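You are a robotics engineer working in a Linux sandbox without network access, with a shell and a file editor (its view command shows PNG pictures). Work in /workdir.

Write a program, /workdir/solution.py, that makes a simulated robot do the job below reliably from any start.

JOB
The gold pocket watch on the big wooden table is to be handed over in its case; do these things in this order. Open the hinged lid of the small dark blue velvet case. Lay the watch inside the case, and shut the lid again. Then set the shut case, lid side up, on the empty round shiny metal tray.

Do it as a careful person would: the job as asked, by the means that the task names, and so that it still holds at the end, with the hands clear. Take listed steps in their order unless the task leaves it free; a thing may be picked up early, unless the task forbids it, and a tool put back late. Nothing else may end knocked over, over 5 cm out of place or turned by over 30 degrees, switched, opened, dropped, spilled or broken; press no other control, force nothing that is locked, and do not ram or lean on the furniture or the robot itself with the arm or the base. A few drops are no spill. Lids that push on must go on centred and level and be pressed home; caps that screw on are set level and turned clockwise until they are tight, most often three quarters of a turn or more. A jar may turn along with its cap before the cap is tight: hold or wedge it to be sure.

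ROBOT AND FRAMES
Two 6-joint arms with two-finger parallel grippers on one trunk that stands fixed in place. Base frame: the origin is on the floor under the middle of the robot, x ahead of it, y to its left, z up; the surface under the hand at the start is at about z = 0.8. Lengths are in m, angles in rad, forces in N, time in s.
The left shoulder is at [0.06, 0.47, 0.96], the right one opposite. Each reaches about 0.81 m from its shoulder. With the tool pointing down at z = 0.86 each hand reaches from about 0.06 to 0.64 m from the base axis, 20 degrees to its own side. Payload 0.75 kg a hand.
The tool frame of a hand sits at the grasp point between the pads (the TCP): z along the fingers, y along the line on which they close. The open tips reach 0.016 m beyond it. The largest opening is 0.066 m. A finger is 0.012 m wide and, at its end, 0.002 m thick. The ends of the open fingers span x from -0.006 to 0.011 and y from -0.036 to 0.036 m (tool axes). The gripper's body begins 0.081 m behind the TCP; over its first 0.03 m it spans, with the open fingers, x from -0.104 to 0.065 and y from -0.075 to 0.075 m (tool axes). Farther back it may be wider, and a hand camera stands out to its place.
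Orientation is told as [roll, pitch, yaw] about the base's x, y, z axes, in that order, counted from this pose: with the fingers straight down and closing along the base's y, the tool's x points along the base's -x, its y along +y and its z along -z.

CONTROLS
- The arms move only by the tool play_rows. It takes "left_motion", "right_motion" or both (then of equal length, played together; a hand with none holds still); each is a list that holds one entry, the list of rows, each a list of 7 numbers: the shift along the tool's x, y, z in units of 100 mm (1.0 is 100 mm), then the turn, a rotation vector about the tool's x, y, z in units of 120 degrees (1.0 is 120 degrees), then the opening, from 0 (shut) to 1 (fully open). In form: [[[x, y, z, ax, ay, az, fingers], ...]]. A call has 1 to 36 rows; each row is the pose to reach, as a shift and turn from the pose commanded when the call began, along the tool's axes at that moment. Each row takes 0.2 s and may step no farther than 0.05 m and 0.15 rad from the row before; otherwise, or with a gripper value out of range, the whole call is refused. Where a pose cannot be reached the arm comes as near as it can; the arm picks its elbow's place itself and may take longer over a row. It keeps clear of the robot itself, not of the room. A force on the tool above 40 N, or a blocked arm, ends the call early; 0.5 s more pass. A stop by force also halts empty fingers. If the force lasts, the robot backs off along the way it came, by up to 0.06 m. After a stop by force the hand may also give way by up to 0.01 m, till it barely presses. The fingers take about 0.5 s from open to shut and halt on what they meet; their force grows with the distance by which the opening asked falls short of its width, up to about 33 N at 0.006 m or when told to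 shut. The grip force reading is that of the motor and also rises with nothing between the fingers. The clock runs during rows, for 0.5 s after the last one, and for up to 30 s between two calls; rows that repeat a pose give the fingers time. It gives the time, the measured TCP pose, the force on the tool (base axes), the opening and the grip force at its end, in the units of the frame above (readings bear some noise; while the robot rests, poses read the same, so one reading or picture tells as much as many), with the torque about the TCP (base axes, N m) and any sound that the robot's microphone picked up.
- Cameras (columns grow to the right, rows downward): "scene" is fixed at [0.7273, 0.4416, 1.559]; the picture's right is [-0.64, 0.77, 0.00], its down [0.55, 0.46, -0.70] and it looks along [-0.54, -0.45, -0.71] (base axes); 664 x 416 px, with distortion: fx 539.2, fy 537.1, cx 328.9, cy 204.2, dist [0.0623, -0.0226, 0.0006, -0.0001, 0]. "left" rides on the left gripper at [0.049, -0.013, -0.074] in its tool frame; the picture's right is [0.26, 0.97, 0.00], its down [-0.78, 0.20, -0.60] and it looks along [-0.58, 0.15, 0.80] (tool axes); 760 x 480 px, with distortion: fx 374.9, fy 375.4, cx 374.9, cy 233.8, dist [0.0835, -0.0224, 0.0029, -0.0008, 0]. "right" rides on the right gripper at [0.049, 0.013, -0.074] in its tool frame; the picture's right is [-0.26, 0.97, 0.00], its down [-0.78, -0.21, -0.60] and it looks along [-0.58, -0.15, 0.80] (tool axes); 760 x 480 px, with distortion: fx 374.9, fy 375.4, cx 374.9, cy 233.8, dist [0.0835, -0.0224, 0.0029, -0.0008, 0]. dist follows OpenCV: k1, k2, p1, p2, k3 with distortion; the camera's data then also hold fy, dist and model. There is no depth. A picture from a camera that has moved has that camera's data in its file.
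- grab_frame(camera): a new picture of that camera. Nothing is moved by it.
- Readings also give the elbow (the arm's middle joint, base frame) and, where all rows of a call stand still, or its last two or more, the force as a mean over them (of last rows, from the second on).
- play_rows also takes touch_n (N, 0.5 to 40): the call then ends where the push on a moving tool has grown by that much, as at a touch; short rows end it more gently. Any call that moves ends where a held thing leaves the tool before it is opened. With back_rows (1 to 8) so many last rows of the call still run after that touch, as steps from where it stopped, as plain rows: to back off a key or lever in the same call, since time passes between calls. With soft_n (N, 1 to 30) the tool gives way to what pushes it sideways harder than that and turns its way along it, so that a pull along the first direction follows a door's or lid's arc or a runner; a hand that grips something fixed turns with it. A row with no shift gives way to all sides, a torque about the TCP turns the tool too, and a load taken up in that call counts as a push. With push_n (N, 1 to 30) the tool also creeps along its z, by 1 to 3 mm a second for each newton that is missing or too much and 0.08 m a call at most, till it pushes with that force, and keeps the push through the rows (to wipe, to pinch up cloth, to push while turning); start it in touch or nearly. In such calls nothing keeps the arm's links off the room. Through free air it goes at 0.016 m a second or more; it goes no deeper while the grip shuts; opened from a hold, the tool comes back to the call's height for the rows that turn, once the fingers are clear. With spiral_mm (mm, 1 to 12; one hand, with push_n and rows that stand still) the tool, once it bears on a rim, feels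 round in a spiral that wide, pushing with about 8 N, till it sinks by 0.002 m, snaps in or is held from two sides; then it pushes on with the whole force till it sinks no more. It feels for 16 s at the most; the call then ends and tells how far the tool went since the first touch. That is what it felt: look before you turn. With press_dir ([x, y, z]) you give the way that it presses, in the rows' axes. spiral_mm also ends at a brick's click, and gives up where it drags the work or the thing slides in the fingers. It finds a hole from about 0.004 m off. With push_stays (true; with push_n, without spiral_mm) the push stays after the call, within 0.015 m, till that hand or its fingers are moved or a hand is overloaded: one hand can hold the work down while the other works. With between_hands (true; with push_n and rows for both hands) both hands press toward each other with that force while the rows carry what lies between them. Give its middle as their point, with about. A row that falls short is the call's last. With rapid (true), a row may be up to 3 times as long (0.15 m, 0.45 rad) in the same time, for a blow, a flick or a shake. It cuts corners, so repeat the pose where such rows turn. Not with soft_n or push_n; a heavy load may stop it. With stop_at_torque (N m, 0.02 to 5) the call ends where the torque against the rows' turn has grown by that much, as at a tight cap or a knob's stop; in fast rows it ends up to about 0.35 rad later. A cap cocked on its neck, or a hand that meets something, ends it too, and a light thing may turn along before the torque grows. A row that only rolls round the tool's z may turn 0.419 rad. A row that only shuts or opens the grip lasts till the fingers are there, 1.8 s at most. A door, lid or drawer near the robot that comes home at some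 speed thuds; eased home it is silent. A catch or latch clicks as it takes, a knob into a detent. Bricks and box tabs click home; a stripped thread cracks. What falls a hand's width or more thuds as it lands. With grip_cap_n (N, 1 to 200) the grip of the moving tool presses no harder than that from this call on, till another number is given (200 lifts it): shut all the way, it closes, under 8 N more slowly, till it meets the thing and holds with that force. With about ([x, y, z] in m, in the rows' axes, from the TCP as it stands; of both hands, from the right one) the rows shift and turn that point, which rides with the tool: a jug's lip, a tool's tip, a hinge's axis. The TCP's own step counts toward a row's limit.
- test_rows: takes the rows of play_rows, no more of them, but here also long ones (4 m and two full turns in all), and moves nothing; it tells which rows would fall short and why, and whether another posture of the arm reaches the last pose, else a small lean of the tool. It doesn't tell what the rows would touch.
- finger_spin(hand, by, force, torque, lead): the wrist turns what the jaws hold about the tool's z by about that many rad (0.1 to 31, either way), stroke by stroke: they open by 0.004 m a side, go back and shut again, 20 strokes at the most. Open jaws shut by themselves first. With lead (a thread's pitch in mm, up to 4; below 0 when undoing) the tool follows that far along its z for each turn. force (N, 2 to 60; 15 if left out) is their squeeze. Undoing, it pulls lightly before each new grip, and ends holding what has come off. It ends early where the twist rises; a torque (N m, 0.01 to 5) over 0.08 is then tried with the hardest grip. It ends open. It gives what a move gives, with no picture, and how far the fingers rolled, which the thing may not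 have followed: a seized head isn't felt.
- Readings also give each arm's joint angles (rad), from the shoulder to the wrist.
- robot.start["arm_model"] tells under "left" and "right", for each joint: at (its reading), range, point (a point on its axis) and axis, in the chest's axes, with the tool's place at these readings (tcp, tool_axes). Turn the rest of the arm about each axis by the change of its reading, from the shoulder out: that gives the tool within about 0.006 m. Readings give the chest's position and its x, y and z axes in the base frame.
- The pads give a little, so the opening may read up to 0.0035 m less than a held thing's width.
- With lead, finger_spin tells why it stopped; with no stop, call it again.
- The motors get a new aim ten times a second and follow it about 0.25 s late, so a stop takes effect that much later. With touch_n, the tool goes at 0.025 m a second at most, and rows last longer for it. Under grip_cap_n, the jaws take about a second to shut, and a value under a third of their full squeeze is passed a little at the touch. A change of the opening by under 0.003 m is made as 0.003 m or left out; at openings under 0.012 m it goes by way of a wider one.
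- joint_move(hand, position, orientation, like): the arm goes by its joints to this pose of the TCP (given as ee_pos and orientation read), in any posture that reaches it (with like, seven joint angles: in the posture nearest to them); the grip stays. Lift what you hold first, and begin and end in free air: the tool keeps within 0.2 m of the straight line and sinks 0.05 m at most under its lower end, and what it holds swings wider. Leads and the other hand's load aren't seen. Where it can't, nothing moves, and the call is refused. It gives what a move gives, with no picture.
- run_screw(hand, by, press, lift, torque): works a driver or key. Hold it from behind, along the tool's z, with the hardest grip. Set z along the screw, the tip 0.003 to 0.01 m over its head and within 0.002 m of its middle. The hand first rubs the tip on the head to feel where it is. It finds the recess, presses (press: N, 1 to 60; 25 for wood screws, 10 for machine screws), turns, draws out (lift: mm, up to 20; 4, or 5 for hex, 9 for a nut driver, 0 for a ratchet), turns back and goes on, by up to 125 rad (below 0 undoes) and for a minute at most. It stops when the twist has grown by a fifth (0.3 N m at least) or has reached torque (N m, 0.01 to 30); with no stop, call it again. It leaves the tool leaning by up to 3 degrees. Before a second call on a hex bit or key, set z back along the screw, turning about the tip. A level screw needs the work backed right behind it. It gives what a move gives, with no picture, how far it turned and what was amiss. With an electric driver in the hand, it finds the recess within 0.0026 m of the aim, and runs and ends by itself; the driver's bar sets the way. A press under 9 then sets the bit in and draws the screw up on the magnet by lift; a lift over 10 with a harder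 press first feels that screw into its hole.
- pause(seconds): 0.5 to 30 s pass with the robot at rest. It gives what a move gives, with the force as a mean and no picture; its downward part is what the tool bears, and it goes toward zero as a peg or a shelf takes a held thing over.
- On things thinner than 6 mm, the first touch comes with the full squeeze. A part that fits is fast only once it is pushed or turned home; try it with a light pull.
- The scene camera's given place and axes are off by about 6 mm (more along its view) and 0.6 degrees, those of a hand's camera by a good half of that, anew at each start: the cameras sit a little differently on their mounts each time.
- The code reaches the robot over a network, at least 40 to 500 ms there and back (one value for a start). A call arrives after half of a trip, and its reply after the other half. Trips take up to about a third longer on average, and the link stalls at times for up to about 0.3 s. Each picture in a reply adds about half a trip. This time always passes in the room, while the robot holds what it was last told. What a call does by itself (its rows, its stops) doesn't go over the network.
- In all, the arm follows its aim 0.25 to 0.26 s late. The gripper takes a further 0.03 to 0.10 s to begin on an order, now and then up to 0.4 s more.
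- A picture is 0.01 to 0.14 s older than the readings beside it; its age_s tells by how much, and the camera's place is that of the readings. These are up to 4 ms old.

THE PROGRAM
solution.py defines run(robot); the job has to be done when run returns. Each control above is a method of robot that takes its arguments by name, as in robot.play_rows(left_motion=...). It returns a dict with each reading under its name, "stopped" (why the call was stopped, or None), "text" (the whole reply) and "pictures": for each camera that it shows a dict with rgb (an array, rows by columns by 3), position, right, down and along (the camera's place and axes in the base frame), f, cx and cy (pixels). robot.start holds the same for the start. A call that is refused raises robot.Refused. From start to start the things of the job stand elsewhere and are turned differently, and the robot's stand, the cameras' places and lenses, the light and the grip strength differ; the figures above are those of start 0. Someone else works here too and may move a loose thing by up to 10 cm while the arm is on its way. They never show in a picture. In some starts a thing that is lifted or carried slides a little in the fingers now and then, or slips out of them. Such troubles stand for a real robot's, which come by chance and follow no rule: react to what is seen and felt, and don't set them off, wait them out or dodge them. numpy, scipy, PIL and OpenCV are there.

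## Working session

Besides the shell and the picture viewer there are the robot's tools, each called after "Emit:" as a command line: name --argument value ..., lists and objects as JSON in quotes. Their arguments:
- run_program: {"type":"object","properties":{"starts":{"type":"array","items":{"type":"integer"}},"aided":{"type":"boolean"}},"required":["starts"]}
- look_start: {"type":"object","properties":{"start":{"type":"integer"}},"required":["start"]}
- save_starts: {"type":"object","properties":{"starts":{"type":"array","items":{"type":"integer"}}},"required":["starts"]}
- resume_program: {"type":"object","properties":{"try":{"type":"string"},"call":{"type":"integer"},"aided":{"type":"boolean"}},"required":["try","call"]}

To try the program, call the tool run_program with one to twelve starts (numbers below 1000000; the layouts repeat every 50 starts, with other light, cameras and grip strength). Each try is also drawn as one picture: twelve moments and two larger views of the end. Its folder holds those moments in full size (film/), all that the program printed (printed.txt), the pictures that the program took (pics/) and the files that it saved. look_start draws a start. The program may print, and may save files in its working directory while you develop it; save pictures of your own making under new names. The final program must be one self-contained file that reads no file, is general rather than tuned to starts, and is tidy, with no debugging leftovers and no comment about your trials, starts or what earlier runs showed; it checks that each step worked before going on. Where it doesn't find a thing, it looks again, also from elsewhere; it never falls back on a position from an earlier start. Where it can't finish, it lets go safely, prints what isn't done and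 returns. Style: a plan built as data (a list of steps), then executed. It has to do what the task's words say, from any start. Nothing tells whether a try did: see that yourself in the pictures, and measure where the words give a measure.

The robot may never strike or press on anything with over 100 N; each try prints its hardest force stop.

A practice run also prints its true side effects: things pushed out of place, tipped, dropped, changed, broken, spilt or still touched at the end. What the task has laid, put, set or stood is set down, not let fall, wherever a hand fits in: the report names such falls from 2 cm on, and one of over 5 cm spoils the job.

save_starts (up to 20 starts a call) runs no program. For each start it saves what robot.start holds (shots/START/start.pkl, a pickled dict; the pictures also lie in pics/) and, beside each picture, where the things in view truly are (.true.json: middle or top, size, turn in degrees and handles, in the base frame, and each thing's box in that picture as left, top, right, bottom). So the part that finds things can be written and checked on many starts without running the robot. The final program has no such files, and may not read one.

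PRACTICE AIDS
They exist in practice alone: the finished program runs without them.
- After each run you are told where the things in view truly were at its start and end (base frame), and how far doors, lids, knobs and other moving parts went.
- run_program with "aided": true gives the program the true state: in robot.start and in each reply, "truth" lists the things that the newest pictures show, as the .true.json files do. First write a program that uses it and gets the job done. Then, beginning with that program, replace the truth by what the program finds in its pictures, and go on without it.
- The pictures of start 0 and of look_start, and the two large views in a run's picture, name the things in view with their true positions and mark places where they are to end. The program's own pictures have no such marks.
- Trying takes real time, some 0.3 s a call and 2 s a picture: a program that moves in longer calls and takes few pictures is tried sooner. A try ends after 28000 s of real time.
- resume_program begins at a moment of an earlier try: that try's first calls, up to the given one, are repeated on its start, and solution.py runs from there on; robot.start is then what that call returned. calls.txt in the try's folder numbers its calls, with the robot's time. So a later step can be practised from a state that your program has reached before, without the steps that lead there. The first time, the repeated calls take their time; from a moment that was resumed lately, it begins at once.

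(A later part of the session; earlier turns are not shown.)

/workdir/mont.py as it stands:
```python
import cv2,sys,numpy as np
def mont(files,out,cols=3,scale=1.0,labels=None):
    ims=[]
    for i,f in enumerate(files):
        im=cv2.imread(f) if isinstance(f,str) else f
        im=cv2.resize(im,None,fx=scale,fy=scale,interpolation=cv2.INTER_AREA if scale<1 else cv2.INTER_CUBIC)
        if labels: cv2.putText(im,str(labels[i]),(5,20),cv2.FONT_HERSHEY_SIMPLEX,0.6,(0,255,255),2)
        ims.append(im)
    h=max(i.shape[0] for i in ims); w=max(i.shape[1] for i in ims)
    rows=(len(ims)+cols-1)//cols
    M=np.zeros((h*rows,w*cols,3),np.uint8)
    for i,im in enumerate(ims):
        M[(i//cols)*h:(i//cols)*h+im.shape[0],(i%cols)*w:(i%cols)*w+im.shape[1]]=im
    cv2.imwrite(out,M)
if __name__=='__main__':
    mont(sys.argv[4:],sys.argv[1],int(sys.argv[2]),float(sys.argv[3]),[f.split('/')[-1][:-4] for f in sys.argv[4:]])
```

View /workdir/v/a.png

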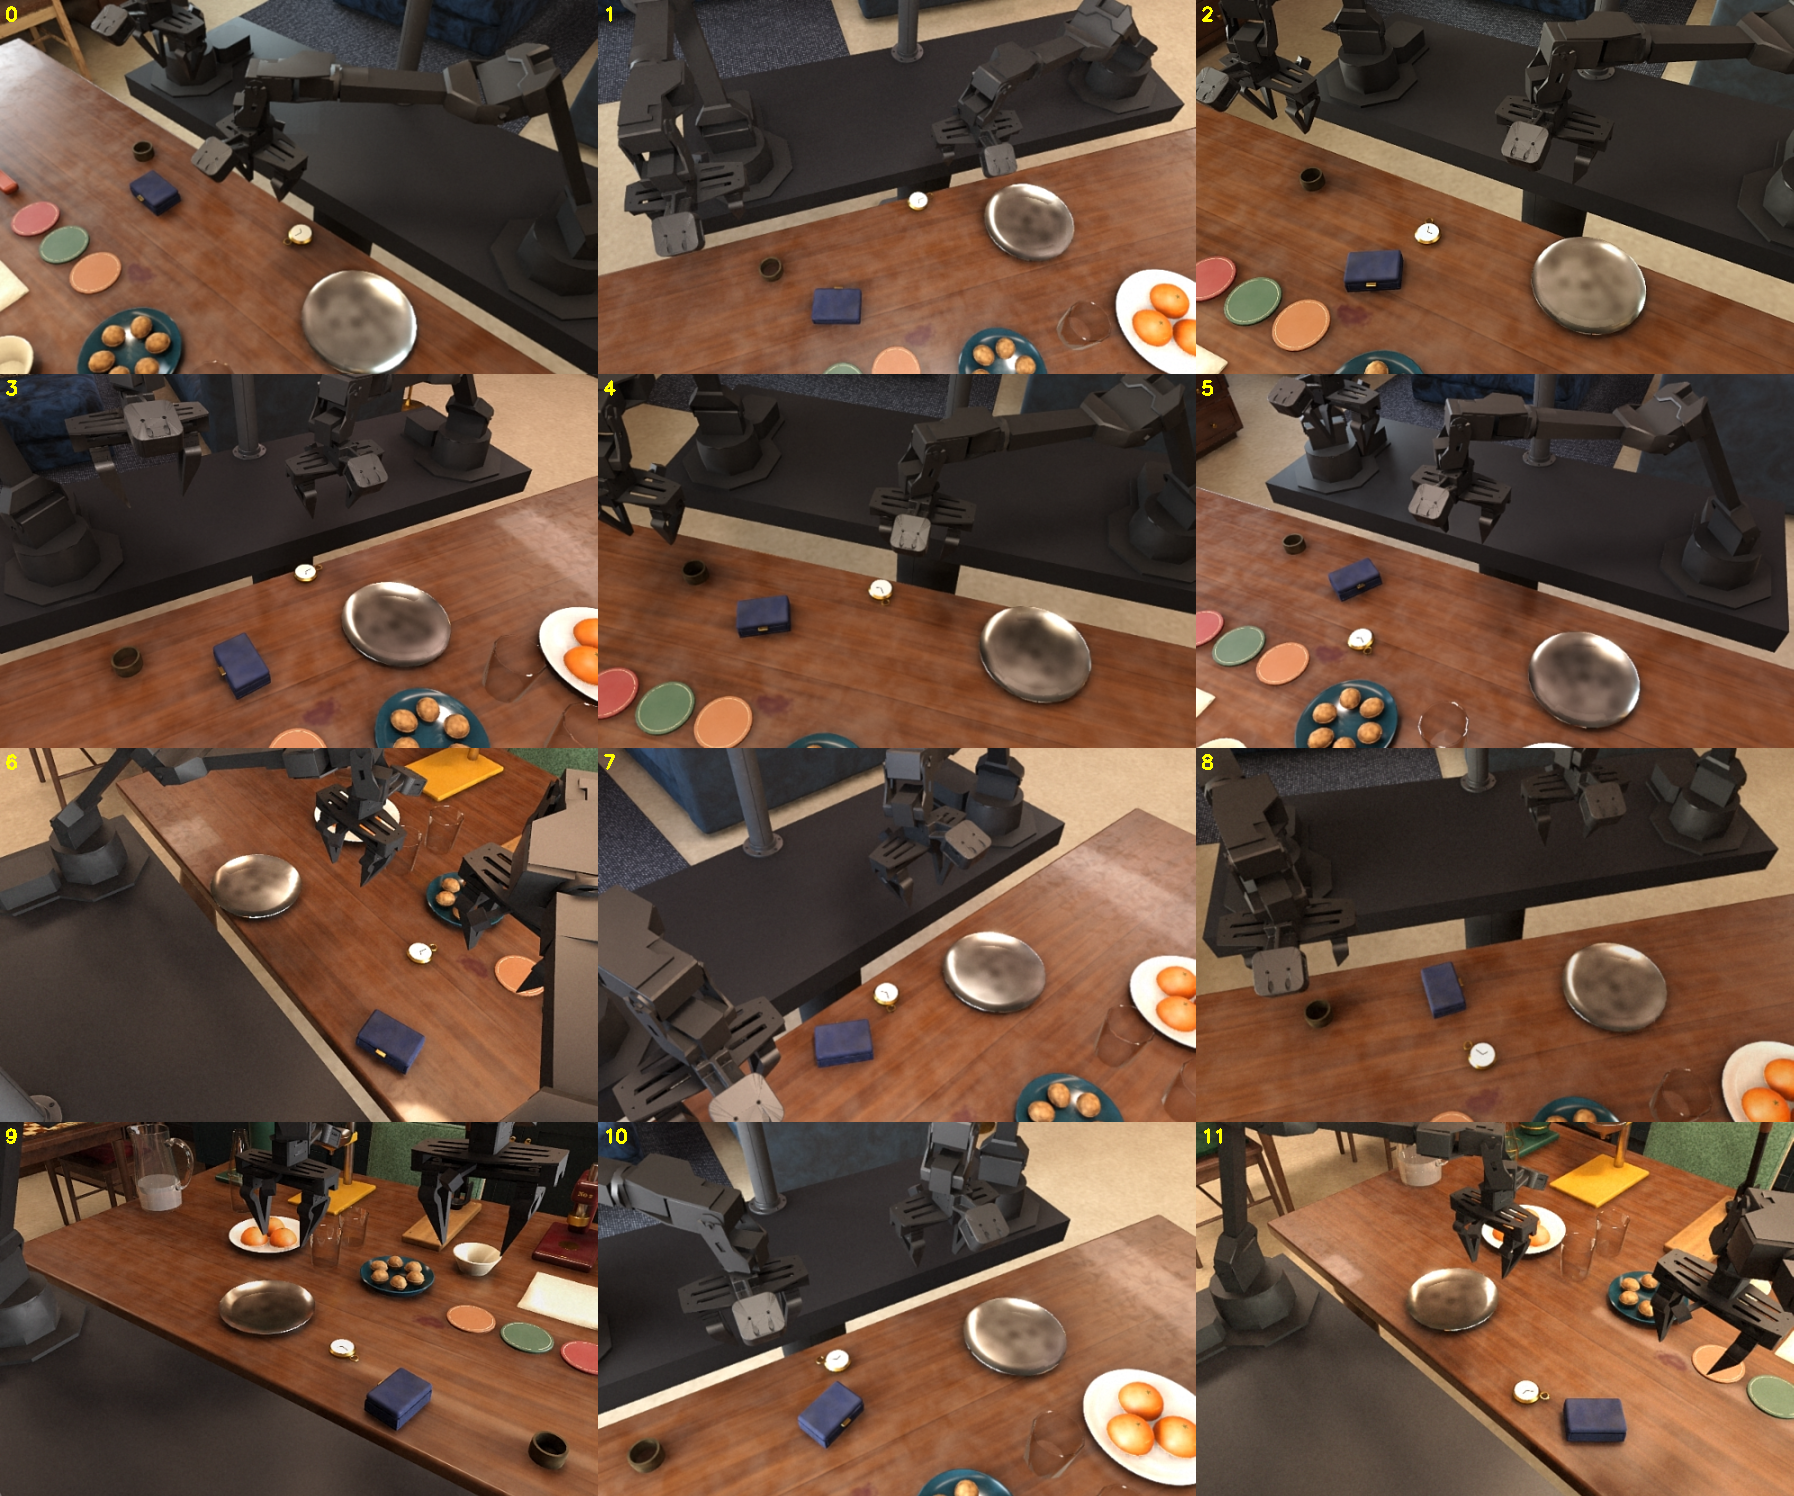

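View /workdir/v/b.png

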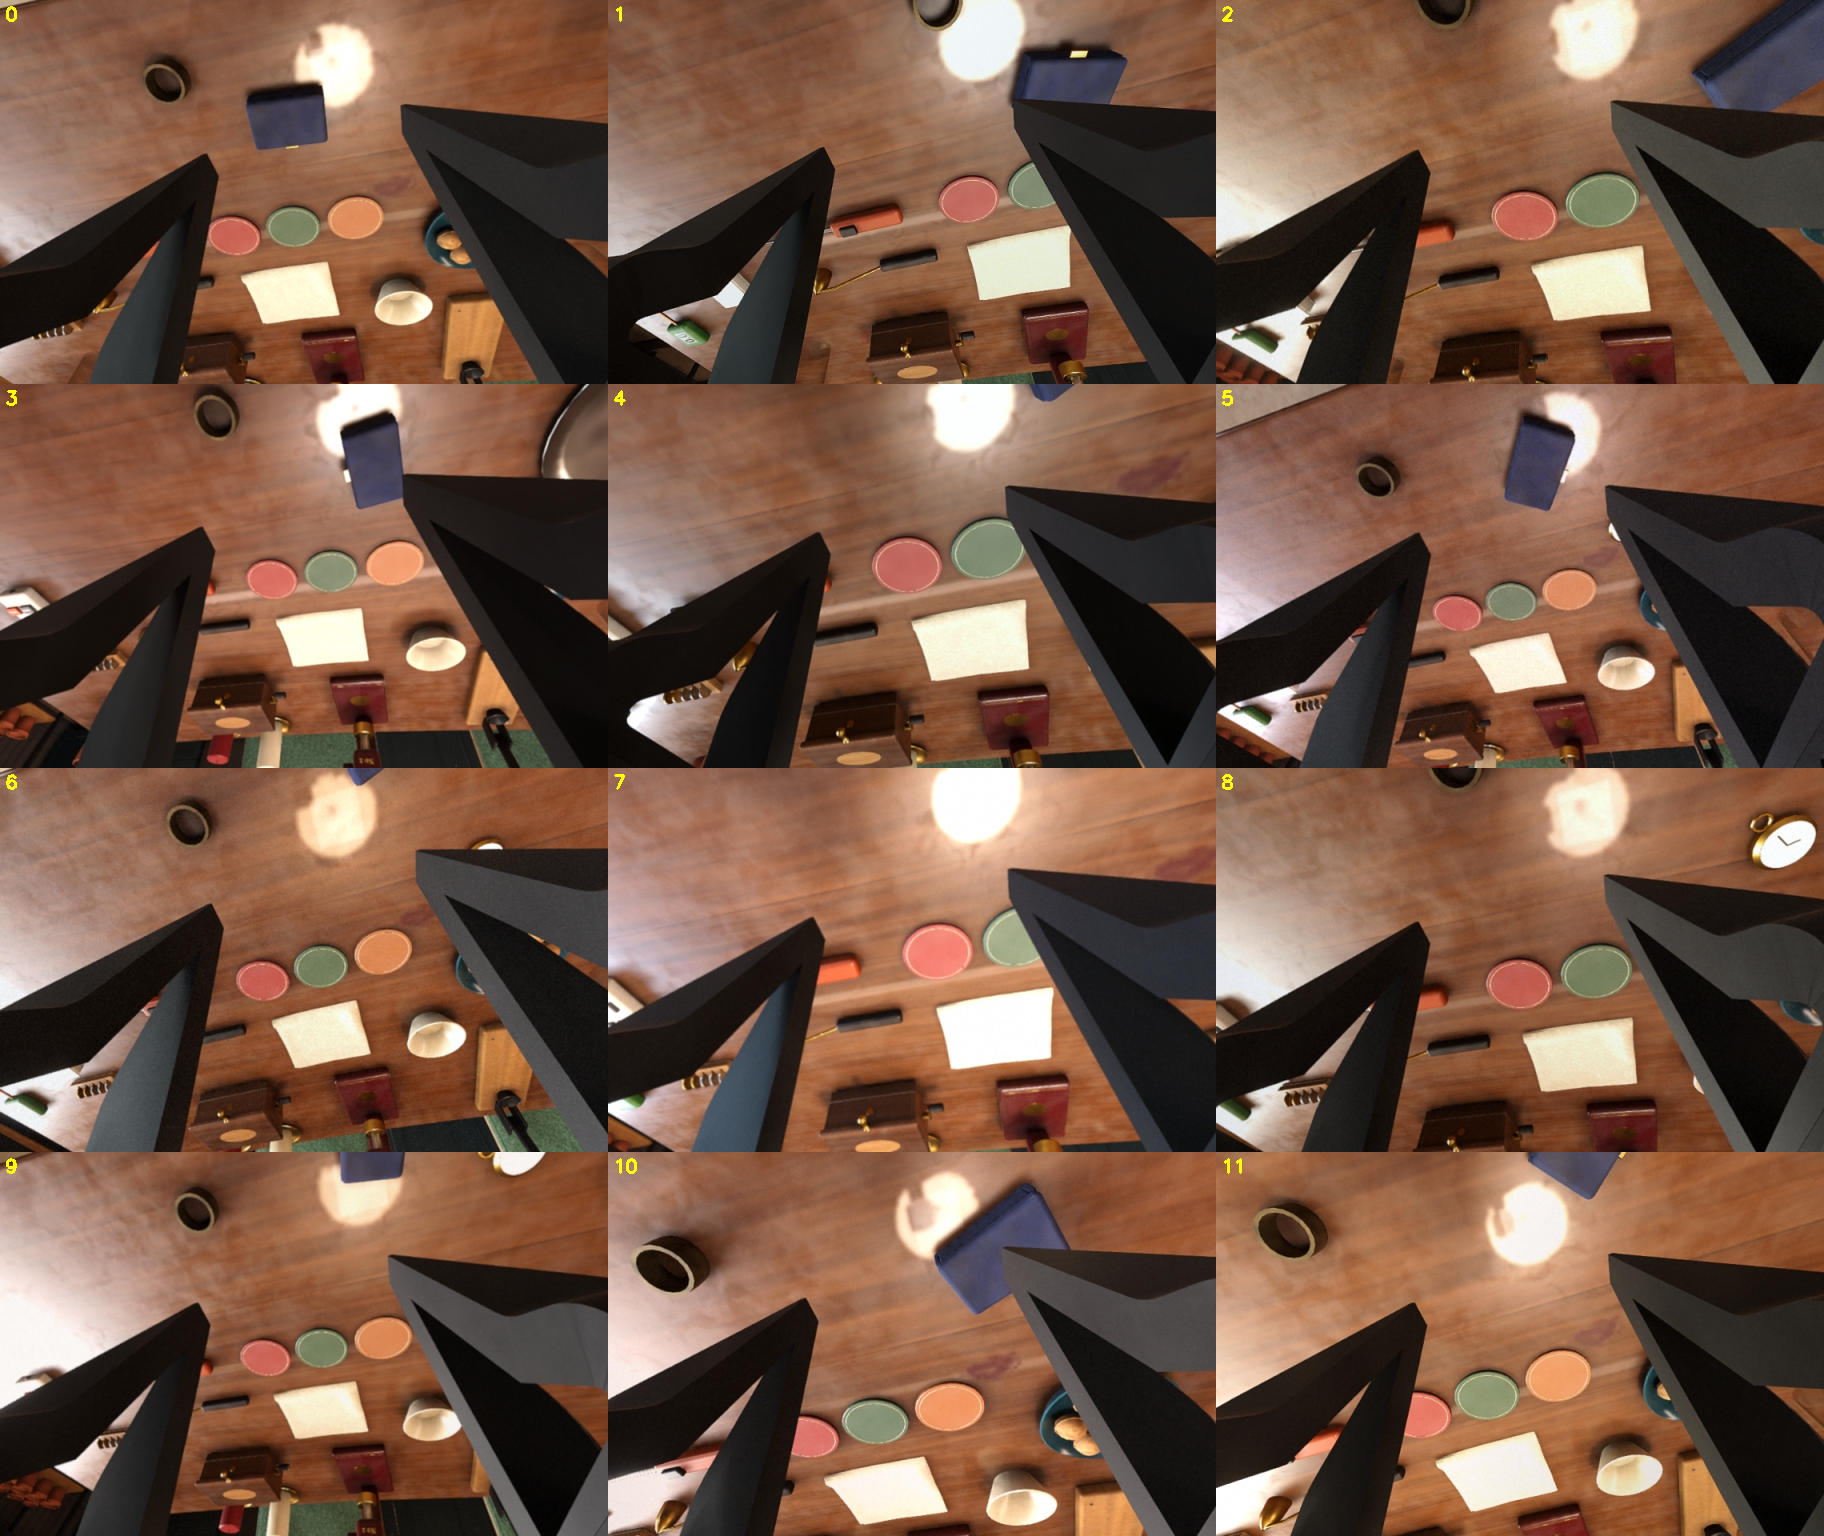

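```bash
cd /workdir; cat > solution.py <<'E'
import numpy as np, time, pickle
from scipy.spatial.transform import Rotation as Rot
R0=np.diag([-1.,1,-1])
def Rof(rpy): return Rot.from_euler('xyz',rpy).as_matrix()@R0
def rpy(R): return Rot.from_matrix(R@R0).as_euler('xyz')
def T(r,n):
    for t in r['truth'] if isinstance(r['truth'],list) else r['truth']['things']:
        if t['name']==n: return t
def run(robot):
    s=robot.start
    print(type(s['truth']), s['truth'])
    print([a for a in dir(robot) if not a.startswith('_')])
    case=T(s,'velvet jewel case'); w=T(s,'pocket watch')
    c=np.array(case['centre'])
    def jm(h,p,o):
        t=time.time()
        r=robot.joint_move(hand=h,position=list(map(float,p)),orientation=list(map(float,o)))
        print('JM',p,o,'\n',r['text'],r['pictures'].keys(),time.time()-t)
        return r
    def g(c):
        t=time.time()
        r=robot.grab_frame(camera=c); print(r['text'],r.keys(),time.time()-t); return r
    jm('left',[0.3,0.3,1.05],[0,0,0])
    for yaw in (0,np.pi/2,np.pi*0.95):
        jm('right',c+[0,0,0.09],[0,0,yaw]); g('right')
    jm('right',c+[0.07,0,0.03],[0,-0.0,np.pi*0.95]); g('right'); g('scene')
    t=time.time()
    r=robot.play_rows(right_motion=[[[0,0,-0.3,0,0,0,1],[0,0,-0.6,0,0,0,1],[0,0,-0.9,0,0,0,0]]]); print(r['text'],r['pictures'].keys(),time.time()-t)
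    c=np.array(w['centre'])
    jm('left',c+[0,0,0.08],[0,0,0]); g('left')
    jm('left',c+[0,0,0.04],[0,0,0]); g('left'); g('scene')
    print(robot.test_rows(left_motion=[[[0,-5,0,0,0,0,1]]]))
E
```

```text
(no output)
```

Emit:
run_program --starts '[0]' --aided true

```text
start 0: the program ran to its end; ended at 16 s after 17 calls; force stops 0; side effects: none; picture: runs/003_start0/film.png
truly, at the start (base frame, m): jewel case lid middle [0.387, -0.225, 0.829], turned to -0.0 degrees (shut 0.0, open 100.0); pocket watch middle [0.274, 0.072, 0.806], turned -106.0 degrees; jewel case inside top [0.387, -0.225, 0.806], turned 86.0 degrees; velvet jewel case middle [0.387, -0.225, 0.811], turned 86.0 degrees; tarnished salver middle [0.353, 0.26, 0.808], turned -49.0 degrees; walnut middle [0.594, 0.041, 0.82], turned -45.0 degrees; walnut middle [0.594, -0.001, 0.82], turned 50.0 degrees; napkin ring middle [0.32, -0.35, 0.813], turned 90.0 degrees; juice glass middle [0.6, 0.18, 0.843], turned 90.0 degrees; walnut middle [0.63, 0.062, 0.82], turned -78.0 degrees; walnut middle [0.63, -0.022, 0.82], turned 102.0 degrees; nut dish middle [0.63, 0.02, 0.81], turned 90.0 degrees; walnut middle [0.666, 0.041, 0.82], turned -130.0 degrees; leather coaster middle [0.575, -0.16, 0.803], turned 90.0 degrees; walnut middle [0.666, -0.001, 0.82], turned 135.0 degrees; leather coaster middle [0.575, -0.26, 0.803], turned 90.0 degrees
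truly, at the end (base frame, m): jewel case lid middle [0.387, -0.225, 0.829], turned to -0.0 degrees (shut 0.0, open 100.0); pocket watch middle [0.367, 0.105, 0.806], turned -105.0 degrees; jewel case inside top [0.387, -0.225, 0.806], turned 86.0 degrees; velvet jewel case middle [0.387, -0.225, 0.811], turned 86.0 degrees; tarnished salver middle [0.353, 0.26, 0.808], turned -49.0 degrees; leather coaster middle [0.575, -0.26, 0.803], turned 90.0 degrees; leather coaster middle [0.575, -0.16, 0.803], turned 90.0 degrees; napkin ring middle [0.32, -0.35, 0.813], turned 90.0 degrees; leather coaster middle [0.575, -0.36, 0.803], turned 90.0 degrees; walnut middle [0.594, -0.001, 0.82], turned 50.0 degrees; walnut middle [0.63, -0.022, 0.82], turned 102.0 degrees; walnut middle [0.594, 0.041, 0.82], turned -45.0 degrees; nut dish middle [0.63, 0.02, 0.81], turned 90.0 degrees; walnut middle [0.666, -0.001, 0.82], turned 135.0 degrees; napkin middle [0.75, -0.3, 0.802], its own corners [[0.831, -0.382, 0.801], [0.832, -0.375, 0.802], [0.826, -0.377, 0.803], [0.824, -0.379, 0.804]], 26% lying open; candle lighter middle [0.565, -0.57, 0.81], turned -90.0 degrees
truly, parts that move: jewel case lid turns from 0 (shut) to 100 (open) degrees: -0 at the start, -0 to -0 on the way, -0 at the end; lighter trigger slides from 0 (shut) to 5 (open) mm: -0 at the start, -0 to -0 on the way, -0 at the end
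om here)', 'truth': [{'name': 'jewel case lid', 'centre': [0.387, -0.225, 0.829], 'handles': [[0.421, -0.227, 0.824]], 'moves': 'turns', 'axis': [-0.07, -1.0, 0.0], 'pivot': [0.357, -0.223, 0.822], 'now': -0.0, 'shut_open': [0.0, 100.0]}, {'name': 'pocket watch', 'centre': [0.367, 0.105, 0.806], 'size': [0.048, 0.048, 0.012], 'yaw': -105.0, 'tilt': 0, 'foot_top_z': [0.8, 0.812]}, {'name': 'jewel case inside', 'top': [0.387, -0.225, 0.806], 'size': [0.076, 0.046], 'yaw': 86.0}, {'name': 'velvet jewel case', 'centre': [0.387, -0.225, 0.811], 'size': [0.09, 0.06, 0.022], 'yaw': 86.0, 'tilt': 0, 'foot_top_z': [0.8, 0.822]}, {'name': 'tarnished salver', 'centre': [0.353, 0.26, 0.808], 'size': [0.19, 0.185, 0.015], 'yaw': -49.0, 'tilt': 0, 'foot_top_z': [0.8, 0.815]}, {'name': 'leather coaster', 'centre': [0.575, -0.26, 0.803], 'size': [0.088, 0.088, 0.006], 'yaw': 90.0, 'tilt': 0, 'foot_top_z': [0.8, 0.806]}, {'name': 'leather coaster', 'centre': [0.575, -0.16, 0.803], 'size': [0.088, 0.088, 0.006], 'yaw': 90.0, 'tilt': 0, 'foot_top_z': [0.8, 0.806]}, {'name': 'napkin ring', 'centre': [0.32, -0.35, 0.813], 'size': [0.044, 0.044, 0.025], 'yaw': 90.0, 'tilt': 0, 'foot_top_z': [0.8, 0.825]}, {'name': 'leather coaster', 'centre': [0.575, -0.36, 0.803], 'size': [0.088, 0.088, 0.006], 'yaw': 90.0, 'tilt': 0, 'foot_top_z': [0.8, 0.806]}, {'name': 'walnut', 'centre': [0.594, -0.001, 0.82], 'size': [0.036, 0.031, 0.029], 'yaw': 50.0, 'tilt': 0, 'foot_top_z': [0.805, 0.835]}, {'name': 'walnut', 'centre': [0.63, -0.022, 0.82], 'size': [0.036, 0.031, 0.029], 'yaw': 102.0, 'tilt': 0, 'foot_top_z': [0.805, 0.835]}, {'name': 'walnut', 'centre': [0.594, 0.041, 0.82], 'size': [0.036, 0.031, 0.029], 'yaw': -45.0, 'tilt': 0, 'foot_top_z': [0.805, 0.835]}, {'name': 'nut dish', 'centre': [0.63, 0.02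, 0.81], 'size': [0.156, 0.152, 0.02], 'yaw': 90.0, 'tilt': 0, 'foot_top_z': [0.8, 0.821]}, {'name': 'walnut', 'centre': [0.666, -0.001, 0.82], 'size': [0.036, 0.031, 0.029], 'yaw': 135.0, 'tilt': 0, 'foot_top_z': [0.805, 0.835]}, {'name': 'napkin', 'centre': [0.75, -0.3, 0.802], 'corners': [[0.669, -0.219, 0.801], [0.672, -0.379, 0.802], [0.831, -0.382, 0.801], [0.827, -0.218, 0.804]], 'top_z': 0.811, 'own_corners': [[0.831, -0.382, 0.801], [0.832, -0.375, 0.802], [0.826, -0.377, 0.803], [0.824, -0.379, 0.804]], 'lies_open': 0.26}, {'name': 'candle lighter', 'centre': [0.565, -0.57, 0.81], 'size': [0.22, 0.03, 0.02], 'yaw': -90.0, 'tilt': 0, 'foot_top_z': [0.8, 0.82]}], 'pictures': {}}
```

```bash
cd /workdir; ls -R runs/003_start0 | head -60; cat runs/003_start0/calls.txt; cut -c1-400 runs/003_start0/printed.txt | grep -v -e chest -e elbow | head -130
```

```text
runs/003_start0:
calls.txt
film
film.png
pics
printed.txt
solution.py

runs/003_start0/film:
00_0s.png
01_0s.png
02_6s.png
03_6s.png
04_10s.png
05_10s.png
06_15s.png
07_15s.png
08_15s.png
09_15s.png
10_16s.png
11_16s.png

runs/003_start0/pics:
000_left.json
000_left.png
000_right.json
000_right.png
000_scene.json
000_scene.png
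003_right.json
003_right.png
006_right.json
006_right.png
008_right.json
008_right.png
010_right.json
010_right.png
011_scene.json
011_scene.png
014_left.json
014_left.png
016_left.json
016_left.png
018_scene.json
018_scene.png
1 1.8 s joint_move
2 3.4 s joint_move
3 3.6 s grab_frame
4 5.7 s joint_move
5 5.9 s grab_frame
6 8.0 s joint_move
7 8.2 s grab_frame
8 9.5 s joint_move
9 9.7 s grab_frame
10 10.0 s grab_frame
11 12.0 s play_rows
12 13.6 s joint_move
13 13.8 s grab_frame
14 14.9 s joint_move
15 15.2 s grab_frame
16 15.5 s grab_frame
17 15.8 s test_rows
<class 'list'> [{'name': 'jewel case lid', 'centre': [0.387, -0.225, 0.829], 'handles': [[0.421, -0.227, 0.824]], 'moves': 'turns', 'axis': [-0.07, -1.0, 0.0], 'pivot': [0.357, -0.223, 0.822], 'now': -0.0, 'shut_open': [0.0, 100.0]}, {'name': 'pocket watch', 'centre': [0.274, 0.072, 0.806], 'size': [0.048, 0.048, 0.012], 'yaw': -106.0, 'tilt': 0, 'foot_top_z': [0.8, 0.812]}, {'name': 'jewel case i
['Refused', 'start']
JM [0.3, 0.3, 1.05] [0, 0, 0] 
 t: 1.8
left_ee_pos: [0.3015, 0.2972, 1.0425]
left_orientation: [0.018, 0.021, 0.002]
left_contact_force: [12.0, -8.9, 5.5]
left_ft_torque: [0.11, 0.26, 0.06]
left_grip_width: 0.0659
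left_finger_force: 0.1
left_joint angles: [0.623, -0.185, 0.0, 1.834, -0.002, 1.52, 0.623]
right_ee_pos: [0.3002, -0.1883, 1.0888]
right_orientation: [-0.008, 0.003, 0.0]
right_contact_force: [1.2, 2.0, 1.9]
right_ft_torque: [0.01, 0.12, 0.05]
right_grip_width: 0.0659
right_finger_force: 0.0
right_joint angles: [0.866, 0.047, 0.0, 1.417, -0.002, 1.686, 0.864]
JM [ 0.387 -0.225  0.901] [0, 0, 0] 
 t: 3.4
left_ee_pos: [0.301, 0.2976, 1.0424]
left_orientation: [0.018, 0.021, 0.002]
left_contact_force: [11.8, -10.6, 5.5]
left_ft_torque: [0.09, 0.3, 0.06]
left_grip_width: 0.0659
left_finger_force: 0.1
left_joint angles: [0.621, -0.187, 0.0, 1.836, -0.002, 1.52, 0.623]
right_ee_pos: [0.3856, -0.2245, 0.9002]
right_orientation: [-0.003, 0.0, -0.002]
right_contact_force: [1.8, 1.8, 5.9]
right_ft_torque: [-0.2, 0.25, 0.02]
right_grip_width: 0.0659
right_finger_force: 0.2
right_joint angles: [0.648, 0.276, 0.0, 1.751, -0.003, 1.117, 0.651]
taken dict_keys(['stopped', 'text', 'taken', 'truth', 'pictures']) 1.0223798751831055
JM [ 0.387 -0.225  0.901] [0, 0, 1.5707963267948966] 
 t: 5.7
left_ee_pos: [0.301, 0.2977, 1.0424]
left_orientation: [0.018, 0.021, 0.002]
left_contact_force: [11.6, -9.8, 5.4]
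left_ft_torque: [0.12, 0.31, 0.04]
left_grip_width: 0.0659
left_finger_force: 0.2
left_joint angles: [0.621, -0.187, 0.0, 1.836, -0.002, 1.52, 0.623]
right_ee_pos: [0.3855, -0.225, 0.8972]
right_orientation: [0.007, 0.005, 1.569]
right_contact_force: [0.3, 0.8, 1.6]
right_ft_torque: [0.13, -0.11, -0.04]
right_grip_width: 0.0659
right_finger_force: 0.1
right_joint angles: [0.646, 0.283, 0.0, 1.752, 0.0, 1.115, -0.925]
taken dict_keys(['stopped', 'text', 'taken', 'truth', 'pictures']) 1.158323049545288
JM [ 0.387 -0.225  0.901] [0, 0, 2.9845130209103035] 
 t: 8.0
left_ee_pos: [0.301, 0.2977, 1.0424]
left_orientation: [0.018, 0.021, 0.002]
left_contact_force: [10.3, -9.4, 6.2]
left_ft_torque: [0.15, 0.27, 0.03]
left_grip_width: 0.0659
left_finger_force: 0.1
left_joint angles: [0.621, -0.187, 0.0, 1.836, -0.002, 1.52, 0.623]
right_ee_pos: [0.3854, -0.2252, 0.8972]
right_orientation: [0.007, -0.007, 2.981]
right_contact_force: [-5.5, -3.1, 0.3]
right_ft_torque: [0.19, -0.23, -0.05]
right_grip_width: 0.0659
right_finger_force: 0.0
right_joint angles: [0.646, 0.283, 0.0, 1.752, 0.0, 1.115, -2.337]
taken dict_keys(['stopped', 'text', 'taken', 'truth', 'pictures']) 0.9037861824035645
JM [ 0.457 -0.225  0.841] [0, -0.0, 2.9845130209103035] 
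 t: 9.5
left_ee_pos: [0.301, 0.2977, 1.0424]
left_orientation: [0.018, 0.021, 0.002]
left_contact_force: [10.8, -9.7, 5.2]
left_ft_torque: [0.09, 0.28, 0.03]
left_grip_width: 0.0659
left_finger_force: 0.0
left_joint angles: [0.621, -0.187, 0.0, 1.836, -0.002, 1.52, 0.623]
right_ee_pos: [0.4506, -0.227, 0.8359]
right_orientation: [0.016, -0.018, 2.983]
right_contact_force: [-12.2, -6.7, 1.9]
right_ft_torque: [-0.23, 0.34, -0.08]
right_grip_width: 0.0659
right_finger_force: 0.0
right_joint angles: [0.557, 0.539, 0.0, 1.559, -0.002, 1.065, -2.426]
taken dict_keys(['stopped', 'text', 'taken', 'truth', 'pictures']) 0.8700087070465088
taken dict_keys(['stopped', 'text', 'taken', 'truth', 'pictures']) 0.9611766338348389
t: 12.0
left_ee_pos: [0.301, 0.2977, 1.0424]
left_orientation: [0.018, 0.021, 0.002]
left_contact_force: [12.1, -10.6, 5.9]
left_ft_torque: [0.11, 0.29, 0.05]
left_grip_width: 0.0659
left_finger_force: 0.1
left_joint angles: [0.621, -0.187, 0.0, 1.836, -0.002, 1.52, 0.623]
right_ee_pos: [0.4524, -0.2271, 0.9077]
right_orientation: [0.037, -0.038, 2.983]
right_contact_force: [-1.6, -1.6, -8.8]
right_ft_torque: [0.29, -0.3, -0.03]
right_grip_width: 0.0
right_finger_force: 24.3
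right_joint angles: [0.555, 0.463, 0.0, 1.428, -0.002, 1.302, -2.428]
right joints allow a turn about the tool's z of: [5.411, -0.524]
JM [0.274 0.072 0.886] [0, 0, 0] 
 t: 13.6
left_ee_pos: [0.2725, 0.0784, 0.8808]
left_orientation: [0.021, 0.007, 0.0]
left_contact_force: [-7.5, 15.5, 0.0]
left_ft_torque: [0.3, 0.16, -0.05]
left_grip_width: 0.0659
left_finger_force: 0.2
left_joint angles: [1.075, 0.426, 0.0, 1.585, -0.003, 1.152, 1.077]
right_ee_pos: [0.4525, -0.2272, 0.9078]
right_orientation: [0.037, -0.038, 2.983]
right_contact_force: [-1.7, -0.6, -8.1]
right_ft_torque: [0.23, -0.23, -0.01]
right_grip_width: 0.0
right_finger_force: 24.8
right_joint angles: [0.555, 0.463, 0.0, 1.428, -0.003, 1.304, -2.428]
taken dict_keys(['stopped', 'text', 'taken', 'truth', 'pictures']) 0.959977388381958
JM [0.274 0.072 0.846] [0, 0, 0] 
 t: 14.9
left_ee_pos: [0.2747, 0.0729, 0.8459]
left_orientation: [0.005, 0.002, 0.003]
left_contact_force: [2.6, -4.0, 6.2]
left_ft_torque: [0.31, 0.06, -0.07]
left_grip_width: 0.0659
left_finger_force: 0.0
left_joint angles: [1.075, 0.49, 0.0, 1.609, 0.0, 1.049, 1.079]
right_ee_pos: [0.4525, -0.2271, 0.9078]
```

```bash
cd /workdir; P=runs/003_start0/pics; python3 mont.py v/a.png 2 1.2 $P/003_right.png $P/006_right.png $P/008_right.png $P/010_right.png $P/014_left.png $P/016_left.png; tail -n 1 runs/003_start0/printed.txt | cut -c1-700; grep -n "t: 12.0" -A22 runs/003_start0/printed.txt | tail -6 | cut -c1-300
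```

```text
{'stopped': None, 'text': 'left hand would fall short: row 1 (row 1: joint 2 at its end (1 is at the shoulder); short by 0.337 m and 0.0 rad; no clear posture reaches the last pose from here)', 'left hand would fall short': 'row 1 (row 1: joint 2 at its end (1 is at the shoulder); short by 0.337 m and 0.0 rad; no clear posture reaches the last pose from here)', 'truth': [{'name': 'jewel case lid', 'centre': [0.387, -0.225, 0.829], 'handles': [[0.421, -0.227, 0.824]], 'moves': 'turns', 'axis': [-0.07, -1.0, 0.0], 'pivot': [0.357, -0.223, 0.822], 'now': -0.0, 'shut_open': [0.0, 100.0]}, {'name': 'pocket watch', 'centre': [0.367, 0.105, 0.806], 'size': [0.048, 0.048, 0.012], 'yaw': -105.0, 'til
125-right joints allow a turn about the tool's z of: [5.411, -0.524]
126-chest position: [-0.0001, 0.0001, 0.9599]
127-chest axes: [[1.0, 0.0, 0.0], [0.0, 1.0, 0.0], [0.0, 0.0, 1.0]] dict_keys([]) 3.8308827877044678
128-JM [0.274 0.072 0.886] [0, 0, 0] 
129- t: 13.6
130-left_ee_pos: [0.2725, 0.0784, 0.8808]
```

View /workdir/v/a.png

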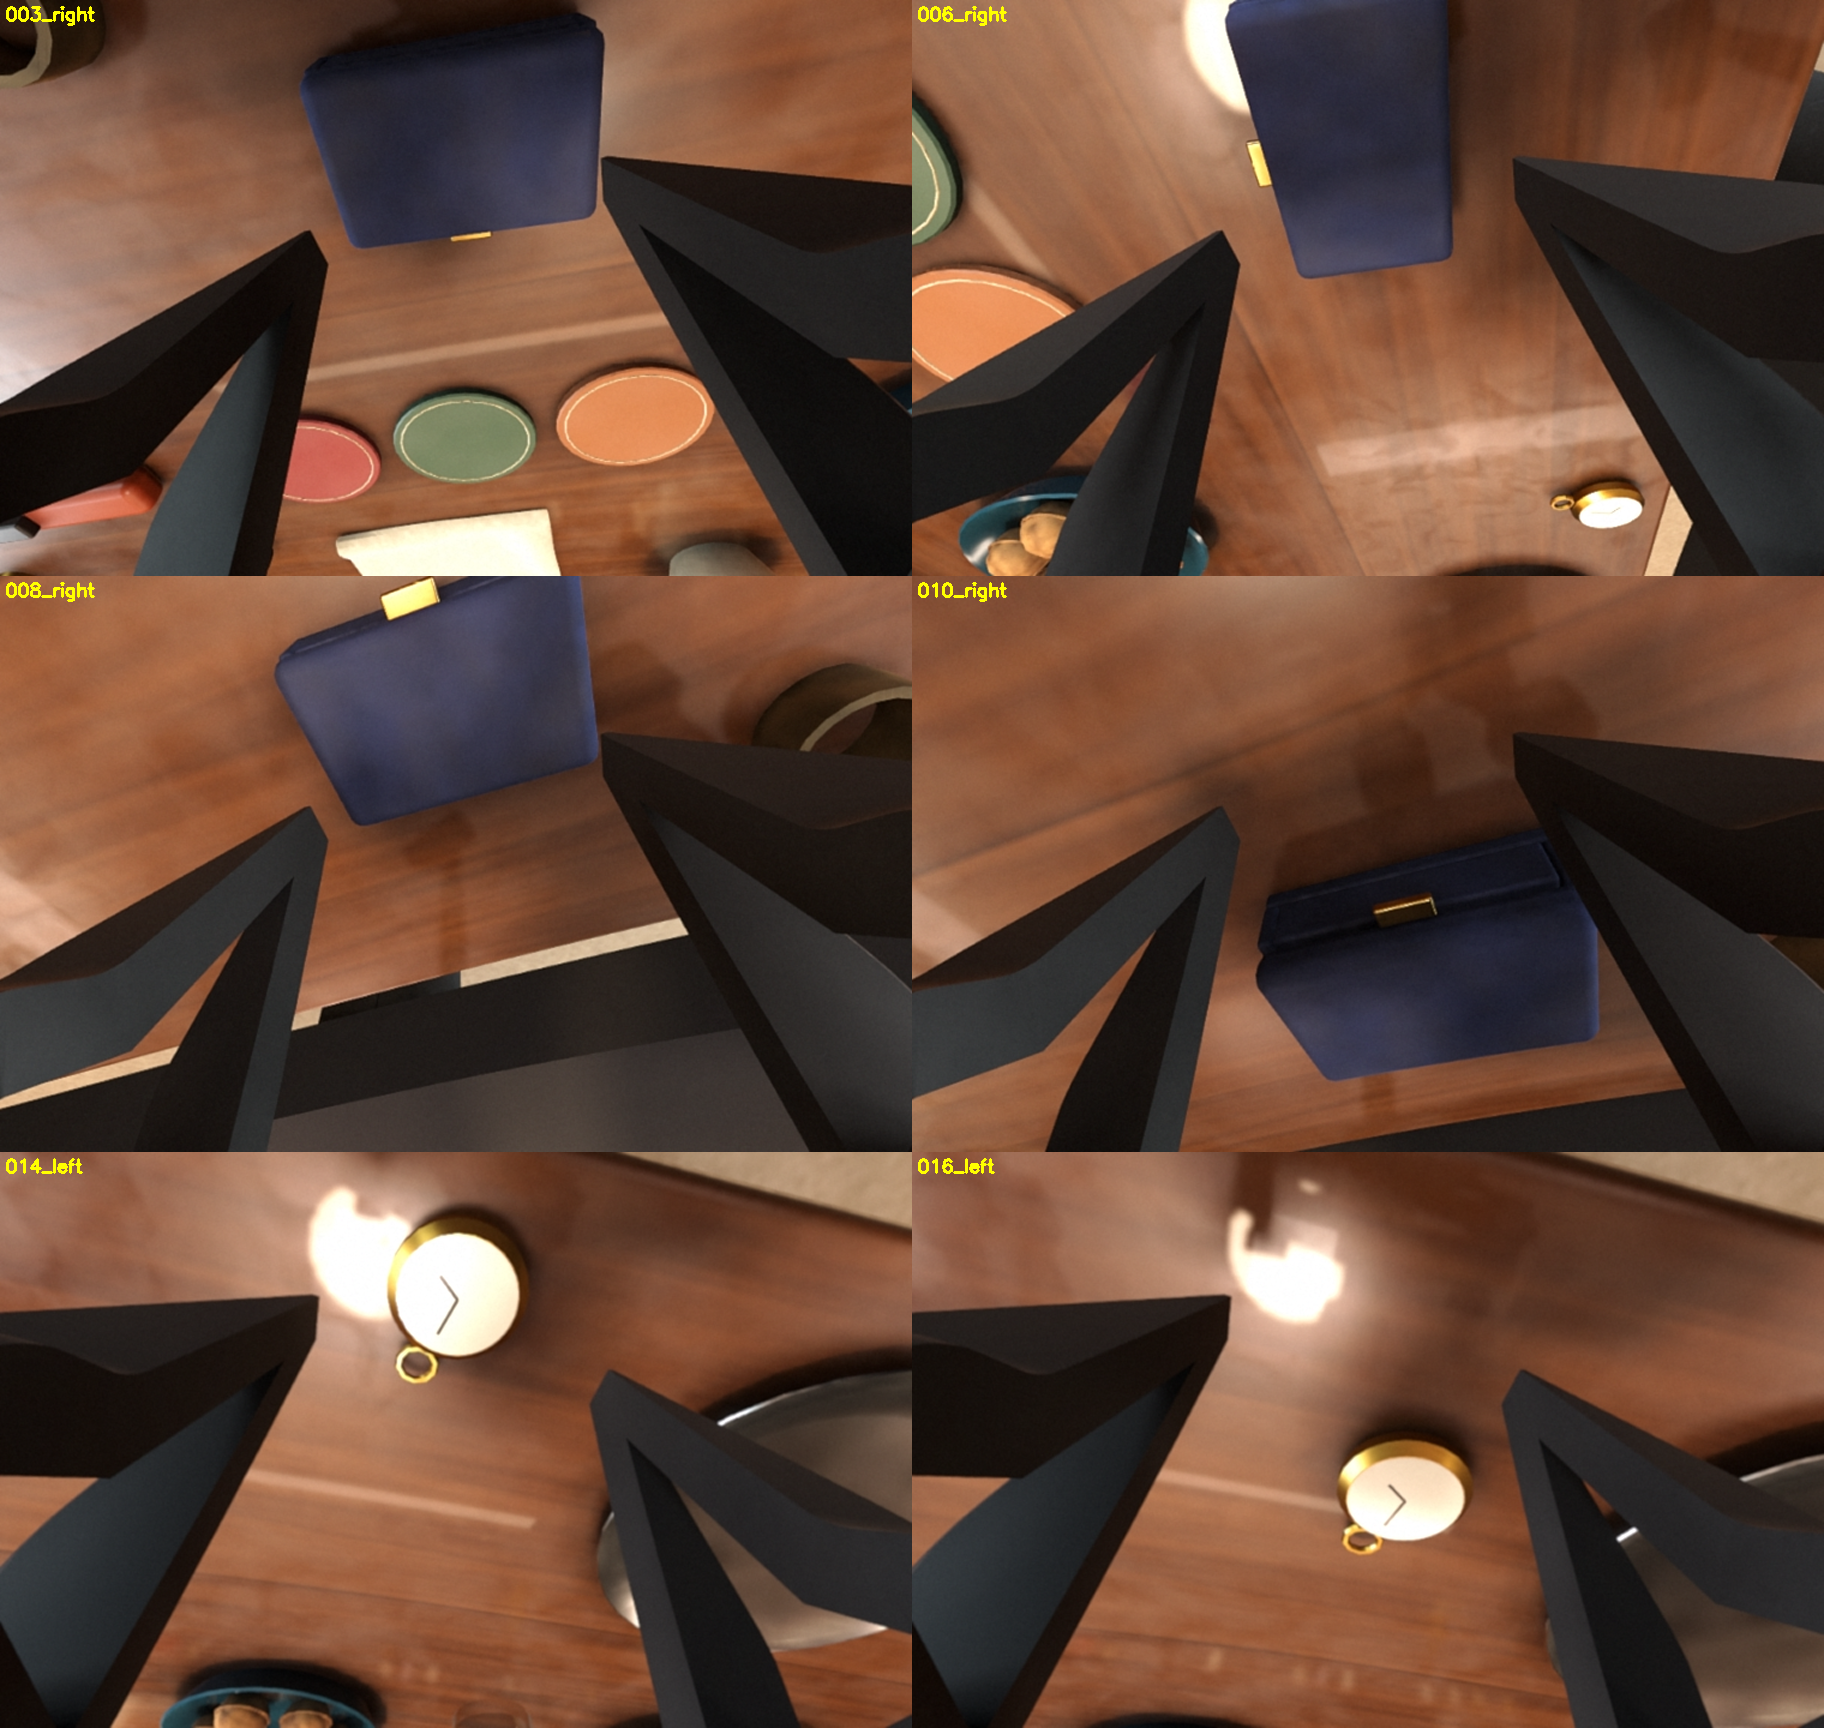

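```bash
cd /workdir; cat > lib0.py <<'E'
import numpy as np, time, pickle
from scipy.spatial.transform import Rotation as Rot
R0=np.diag([-1.,1,-1])
def Rof(rpy): return Rot.from_euler('xyz',rpy).as_matrix()@R0
def rpy(R): return Rot.from_matrix(R@R0).as_euler('xyz')
def T(r,n):
    for t in r['truth']:
        if t['name']==n: return t
def rv(v): return Rot.from_rotvec(v).as_matrix()
def lg(R): return Rot.from_matrix(R).as_rotvec()
J6=[0,1,3,4,5,6]
class Kin:
    def __init__(s,start,h):
        m=start['arm_model'][h]; C=np.array(start['chest axes']).T; o=np.array(start['chest position'])
        s.q0=np.array(m['at'])[J6]; s.rng=np.array(m['range'])[J6]
        s.pt=np.array(m['point'])[J6]@C.T+o; s.ax=np.array(m['axis'])[J6]@C.T
        s.ax/=np.linalg.norm(s.ax,axis=1)[:,None]
        s.p0=C@np.array(m['tcp'])+o; s.R0=Rot.from_matrix(C@np.array(m['tool_axes']).T).as_matrix()
    def fk(s,q):
        R=np.eye(3); t=np.zeros(3); A=[];P=[]
        for a,p,d in zip(s.ax,s.pt,q-s.q0):
            A.append(R@a);P.append(R@p+t)
            Q=rv(a*d); t=t+R@(p-Q@p); R=R@Q
        p=R@s.p0+t; A=np.array(A);P=np.array(P)
        return p,R@s.R0,np.vstack([np.cross(A,p-P).T,A.T])
    def ik(s,p,R,q):
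        q=q.copy()
        for _ in range(40):
            p1,R1,J=s.fk(q); e=np.r_[p-p1,lg(R@R1.T)]
            if np.abs(e).max()<1e-6: break
            d=np.linalg.solve(J.T@J+1e-6*np.eye(6),J.T@e); q+=d*min(1,0.4/np.abs(d).max())
        return q
E
cat lib0.py > solution.py; cat >> solution.py <<'E'
def run(robot):
    s=robot.start; log=[]
    case=T(s,'velvet jewel case'); c=np.array(case['centre'])
    robot.joint_move(hand='left',position=[0.3,0.3,1.05],orientation=[0,0,0])
    h='right'
    p=c+[0,0,0.09]; R=Rof([0,0,0])
    r=robot.joint_move(hand=h,position=list(p),orientation=[0,0,0]); log.append((p,R,r))
    rng=np.random.default_rng(0)
    steps=[np.zeros(3)]+[np.array(v)*0.001 for v in [[2,0,0]]*8+[[-2,0,0]]*10+[[0,0,2]]*8+[[0,0,-2]]*10]+[rng.normal(size=3)*0.012 for _ in range(14)]
    t0=time.time()
    for d in steps:
        r=robot.play_rows(right_motion=[[list(R.T@d*10)+[0,0,0,1]]]); p=p+d; log.append((p,R,r))
    print(time.time()-t0)
    r=robot.pause(seconds=3); log.append((p,R,r))
    pickle.dump((s,log),open('log.pkl','wb'))
E
```

```text
(no output)
```

Emit:
run_program --starts '[0,3]' --aided true

```text
start 0: the program ran to its end; ended at 55 s after 54 calls; force stops 0; side effects: none; picture: runs/004_start0/film.png
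truly, at the start (base frame, m): jewel case lid middle [0.387, -0.225, 0.829], turned to -0.0 degrees (shut 0.0, open 100.0); pocket watch middle [0.274, 0.072, 0.806], turned -106.0 degrees; jewel case inside top [0.387, -0.225, 0.806], turned 86.0 degrees; velvet jewel case middle [0.387, -0.225, 0.811], turned 86.0 degrees; tarnished salver middle [0.353, 0.26, 0.808], turned -49.0 degrees; walnut middle [0.594, 0.041, 0.82], turned -45.0 degrees; walnut middle [0.594, -0.001, 0.82], turned 50.0 degrees; napkin ring middle [0.32, -0.35, 0.813], turned 90.0 degrees; juice glass middle [0.6, 0.18, 0.843], turned 90.0 degrees; walnut middle [0.63, 0.062, 0.82], turned -78.0 degrees; walnut middle [0.63, -0.022, 0.82], turned 102.0 degrees; nut dish middle [0.63, 0.02, 0.81], turned 90.0 degrees; walnut middle [0.666, 0.041, 0.82], turned -130.0 degrees; leather coaster middle [0.575, -0.16, 0.803], turned 90.0 degrees; walnut middle [0.666, -0.001, 0.82], turned 135.0 degrees; leather coaster middle [0.575, -0.26, 0.803], turned 90.0 degrees
truly, at the end (base frame, m): jewel case lid middle [0.387, -0.225, 0.829], turned to -0.0 degrees (shut 0.0, open 100.0); pocket watch middle [0.274, 0.072, 0.806], turned -106.0 degrees; jewel case inside top [0.387, -0.225, 0.806], turned 86.0 degrees; velvet jewel case middle [0.387, -0.225, 0.811], turned 86.0 degrees; tarnished salver middle [0.353, 0.26, 0.808], turned -49.0 degrees; napkin ring middle [0.32, -0.35, 0.813], turned 90.0 degrees; leather coaster middle [0.575, -0.26, 0.803], turned 90.0 degrees; leather coaster middle [0.575, -0.16, 0.803], turned 90.0 degrees; leather coaster middle [0.575, -0.36, 0.803], turned 90.0 degrees; candle lighter middle [0.565, -0.57, 0.81], turned -90.0 degrees; walnut middle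 [0.594, -0.001, 0.82], turned 50.0 degrees; lighter trigger middle [0.565, -0.542, 0.823], slid to -0.0 (shut 0.0, open 0.005); walnut middle [0.63, -0.022, 0.82], turned 102.0 degrees; orange half middle [0.596, 0.38, 0.826], turned 90.0 degrees; walnut middle [0.594, 0.041, 0.82], turned -45.0 degrees; juice glass middle [0.6, 0.18, 0.843], turned 90.0 degrees
truly, parts that move: jewel case lid turns from 0 (shut) to 100 (open) degrees: -0 at the start, -0 to -0 on the way, -0 at the end; lighter trigger slides from 0 (shut) to 5 (open) mm: -0 at the start, -0 to -0 on the way, -0 at the end
93.01992797851562

start 3: the program ran to its end; ended at 56 s after 54 calls; force stops 0; side effects: none; picture: runs/004_start3/film.png
truly, at the start (base frame, m): jewel case lid middle [0.406, -0.234, 0.829], turned to -0.0 degrees (shut 0.0, open 100.0); pocket watch middle [0.25, -0.047, 0.806], turned 9.0 degrees; jewel case inside top [0.406, -0.234, 0.806], turned 7.0 degrees; velvet jewel case middle [0.406, -0.234, 0.811], turned 7.0 degrees; tarnished salver middle [0.429, 0.045, 0.808], turned -97.0 degrees; napkin ring middle [0.32, -0.4, 0.813], turned 90.0 degrees; walnut middle [0.594, -0.009, 0.82], turned -45.0 degrees; walnut middle [0.594, -0.05, 0.82], turned 50.0 degrees; juice glass middle [0.6, 0.13, 0.843], turned 90.0 degrees; walnut middle [0.63, 0.012, 0.82], turned -78.0 degrees; walnut middle [0.63, -0.071, 0.82], turned 102.0 degrees; nut dish middle [0.63, -0.03, 0.81], turned 90.0 degrees; leather coaster middle [0.575, -0.21, 0.803], turned 90.0 degrees; leather coaster middle [0.575, -0.31, 0.803], turned 90.0 degrees; walnut middle [0.666, -0.009, 0.82], turned -130.0 degrees; walnut middle [0.666, -0.05, 0.82], turned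 135.0 degrees
truly, at the end (base frame, m): jewel case lid middle [0.406, -0.234, 0.829], turned to -0.0 degrees (shut 0.0, open 100.0); pocket watch middle [0.25, -0.047, 0.806], turned 9.0 degrees; jewel case inside top [0.406, -0.234, 0.806], turned 7.0 degrees; velvet jewel case middle [0.406, -0.234, 0.811], turned 7.0 degrees; tarnished salver middle [0.429, 0.045, 0.808], turned -97.0 degrees; napkin ring middle [0.32, -0.4, 0.813], turned 90.0 degrees; leather coaster middle [0.575, -0.31, 0.803], turned 90.0 degrees; leather coaster middle [0.575, -0.21, 0.803], turned 90.0 degrees; leather coaster middle [0.575, -0.41, 0.803], turned 90.0 degrees; walnut middle [0.594, -0.05, 0.82], turned 50.0 degrees; walnut middle [0.63, -0.071, 0.82], turned 102.0 degrees; walnut middle [0.594, -0.009, 0.82], turned -45.0 degrees; nut dish middle [0.63, -0.03, 0.81], turned 90.0 degrees; walnut middle [0.666, -0.05, 0.82], turned 135.0 degrees; candle lighter middle [0.565, -0.62, 0.81], turned -90.0 degrees; orange half middle [0.595, 0.33, 0.826], turned 90.0 degrees
truly, parts that move: jewel case lid turns from 0 (shut) to 100 (open) degrees: -0 at the start, -0 to -0 on the way, -0 at the end
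97.01595997810364
```

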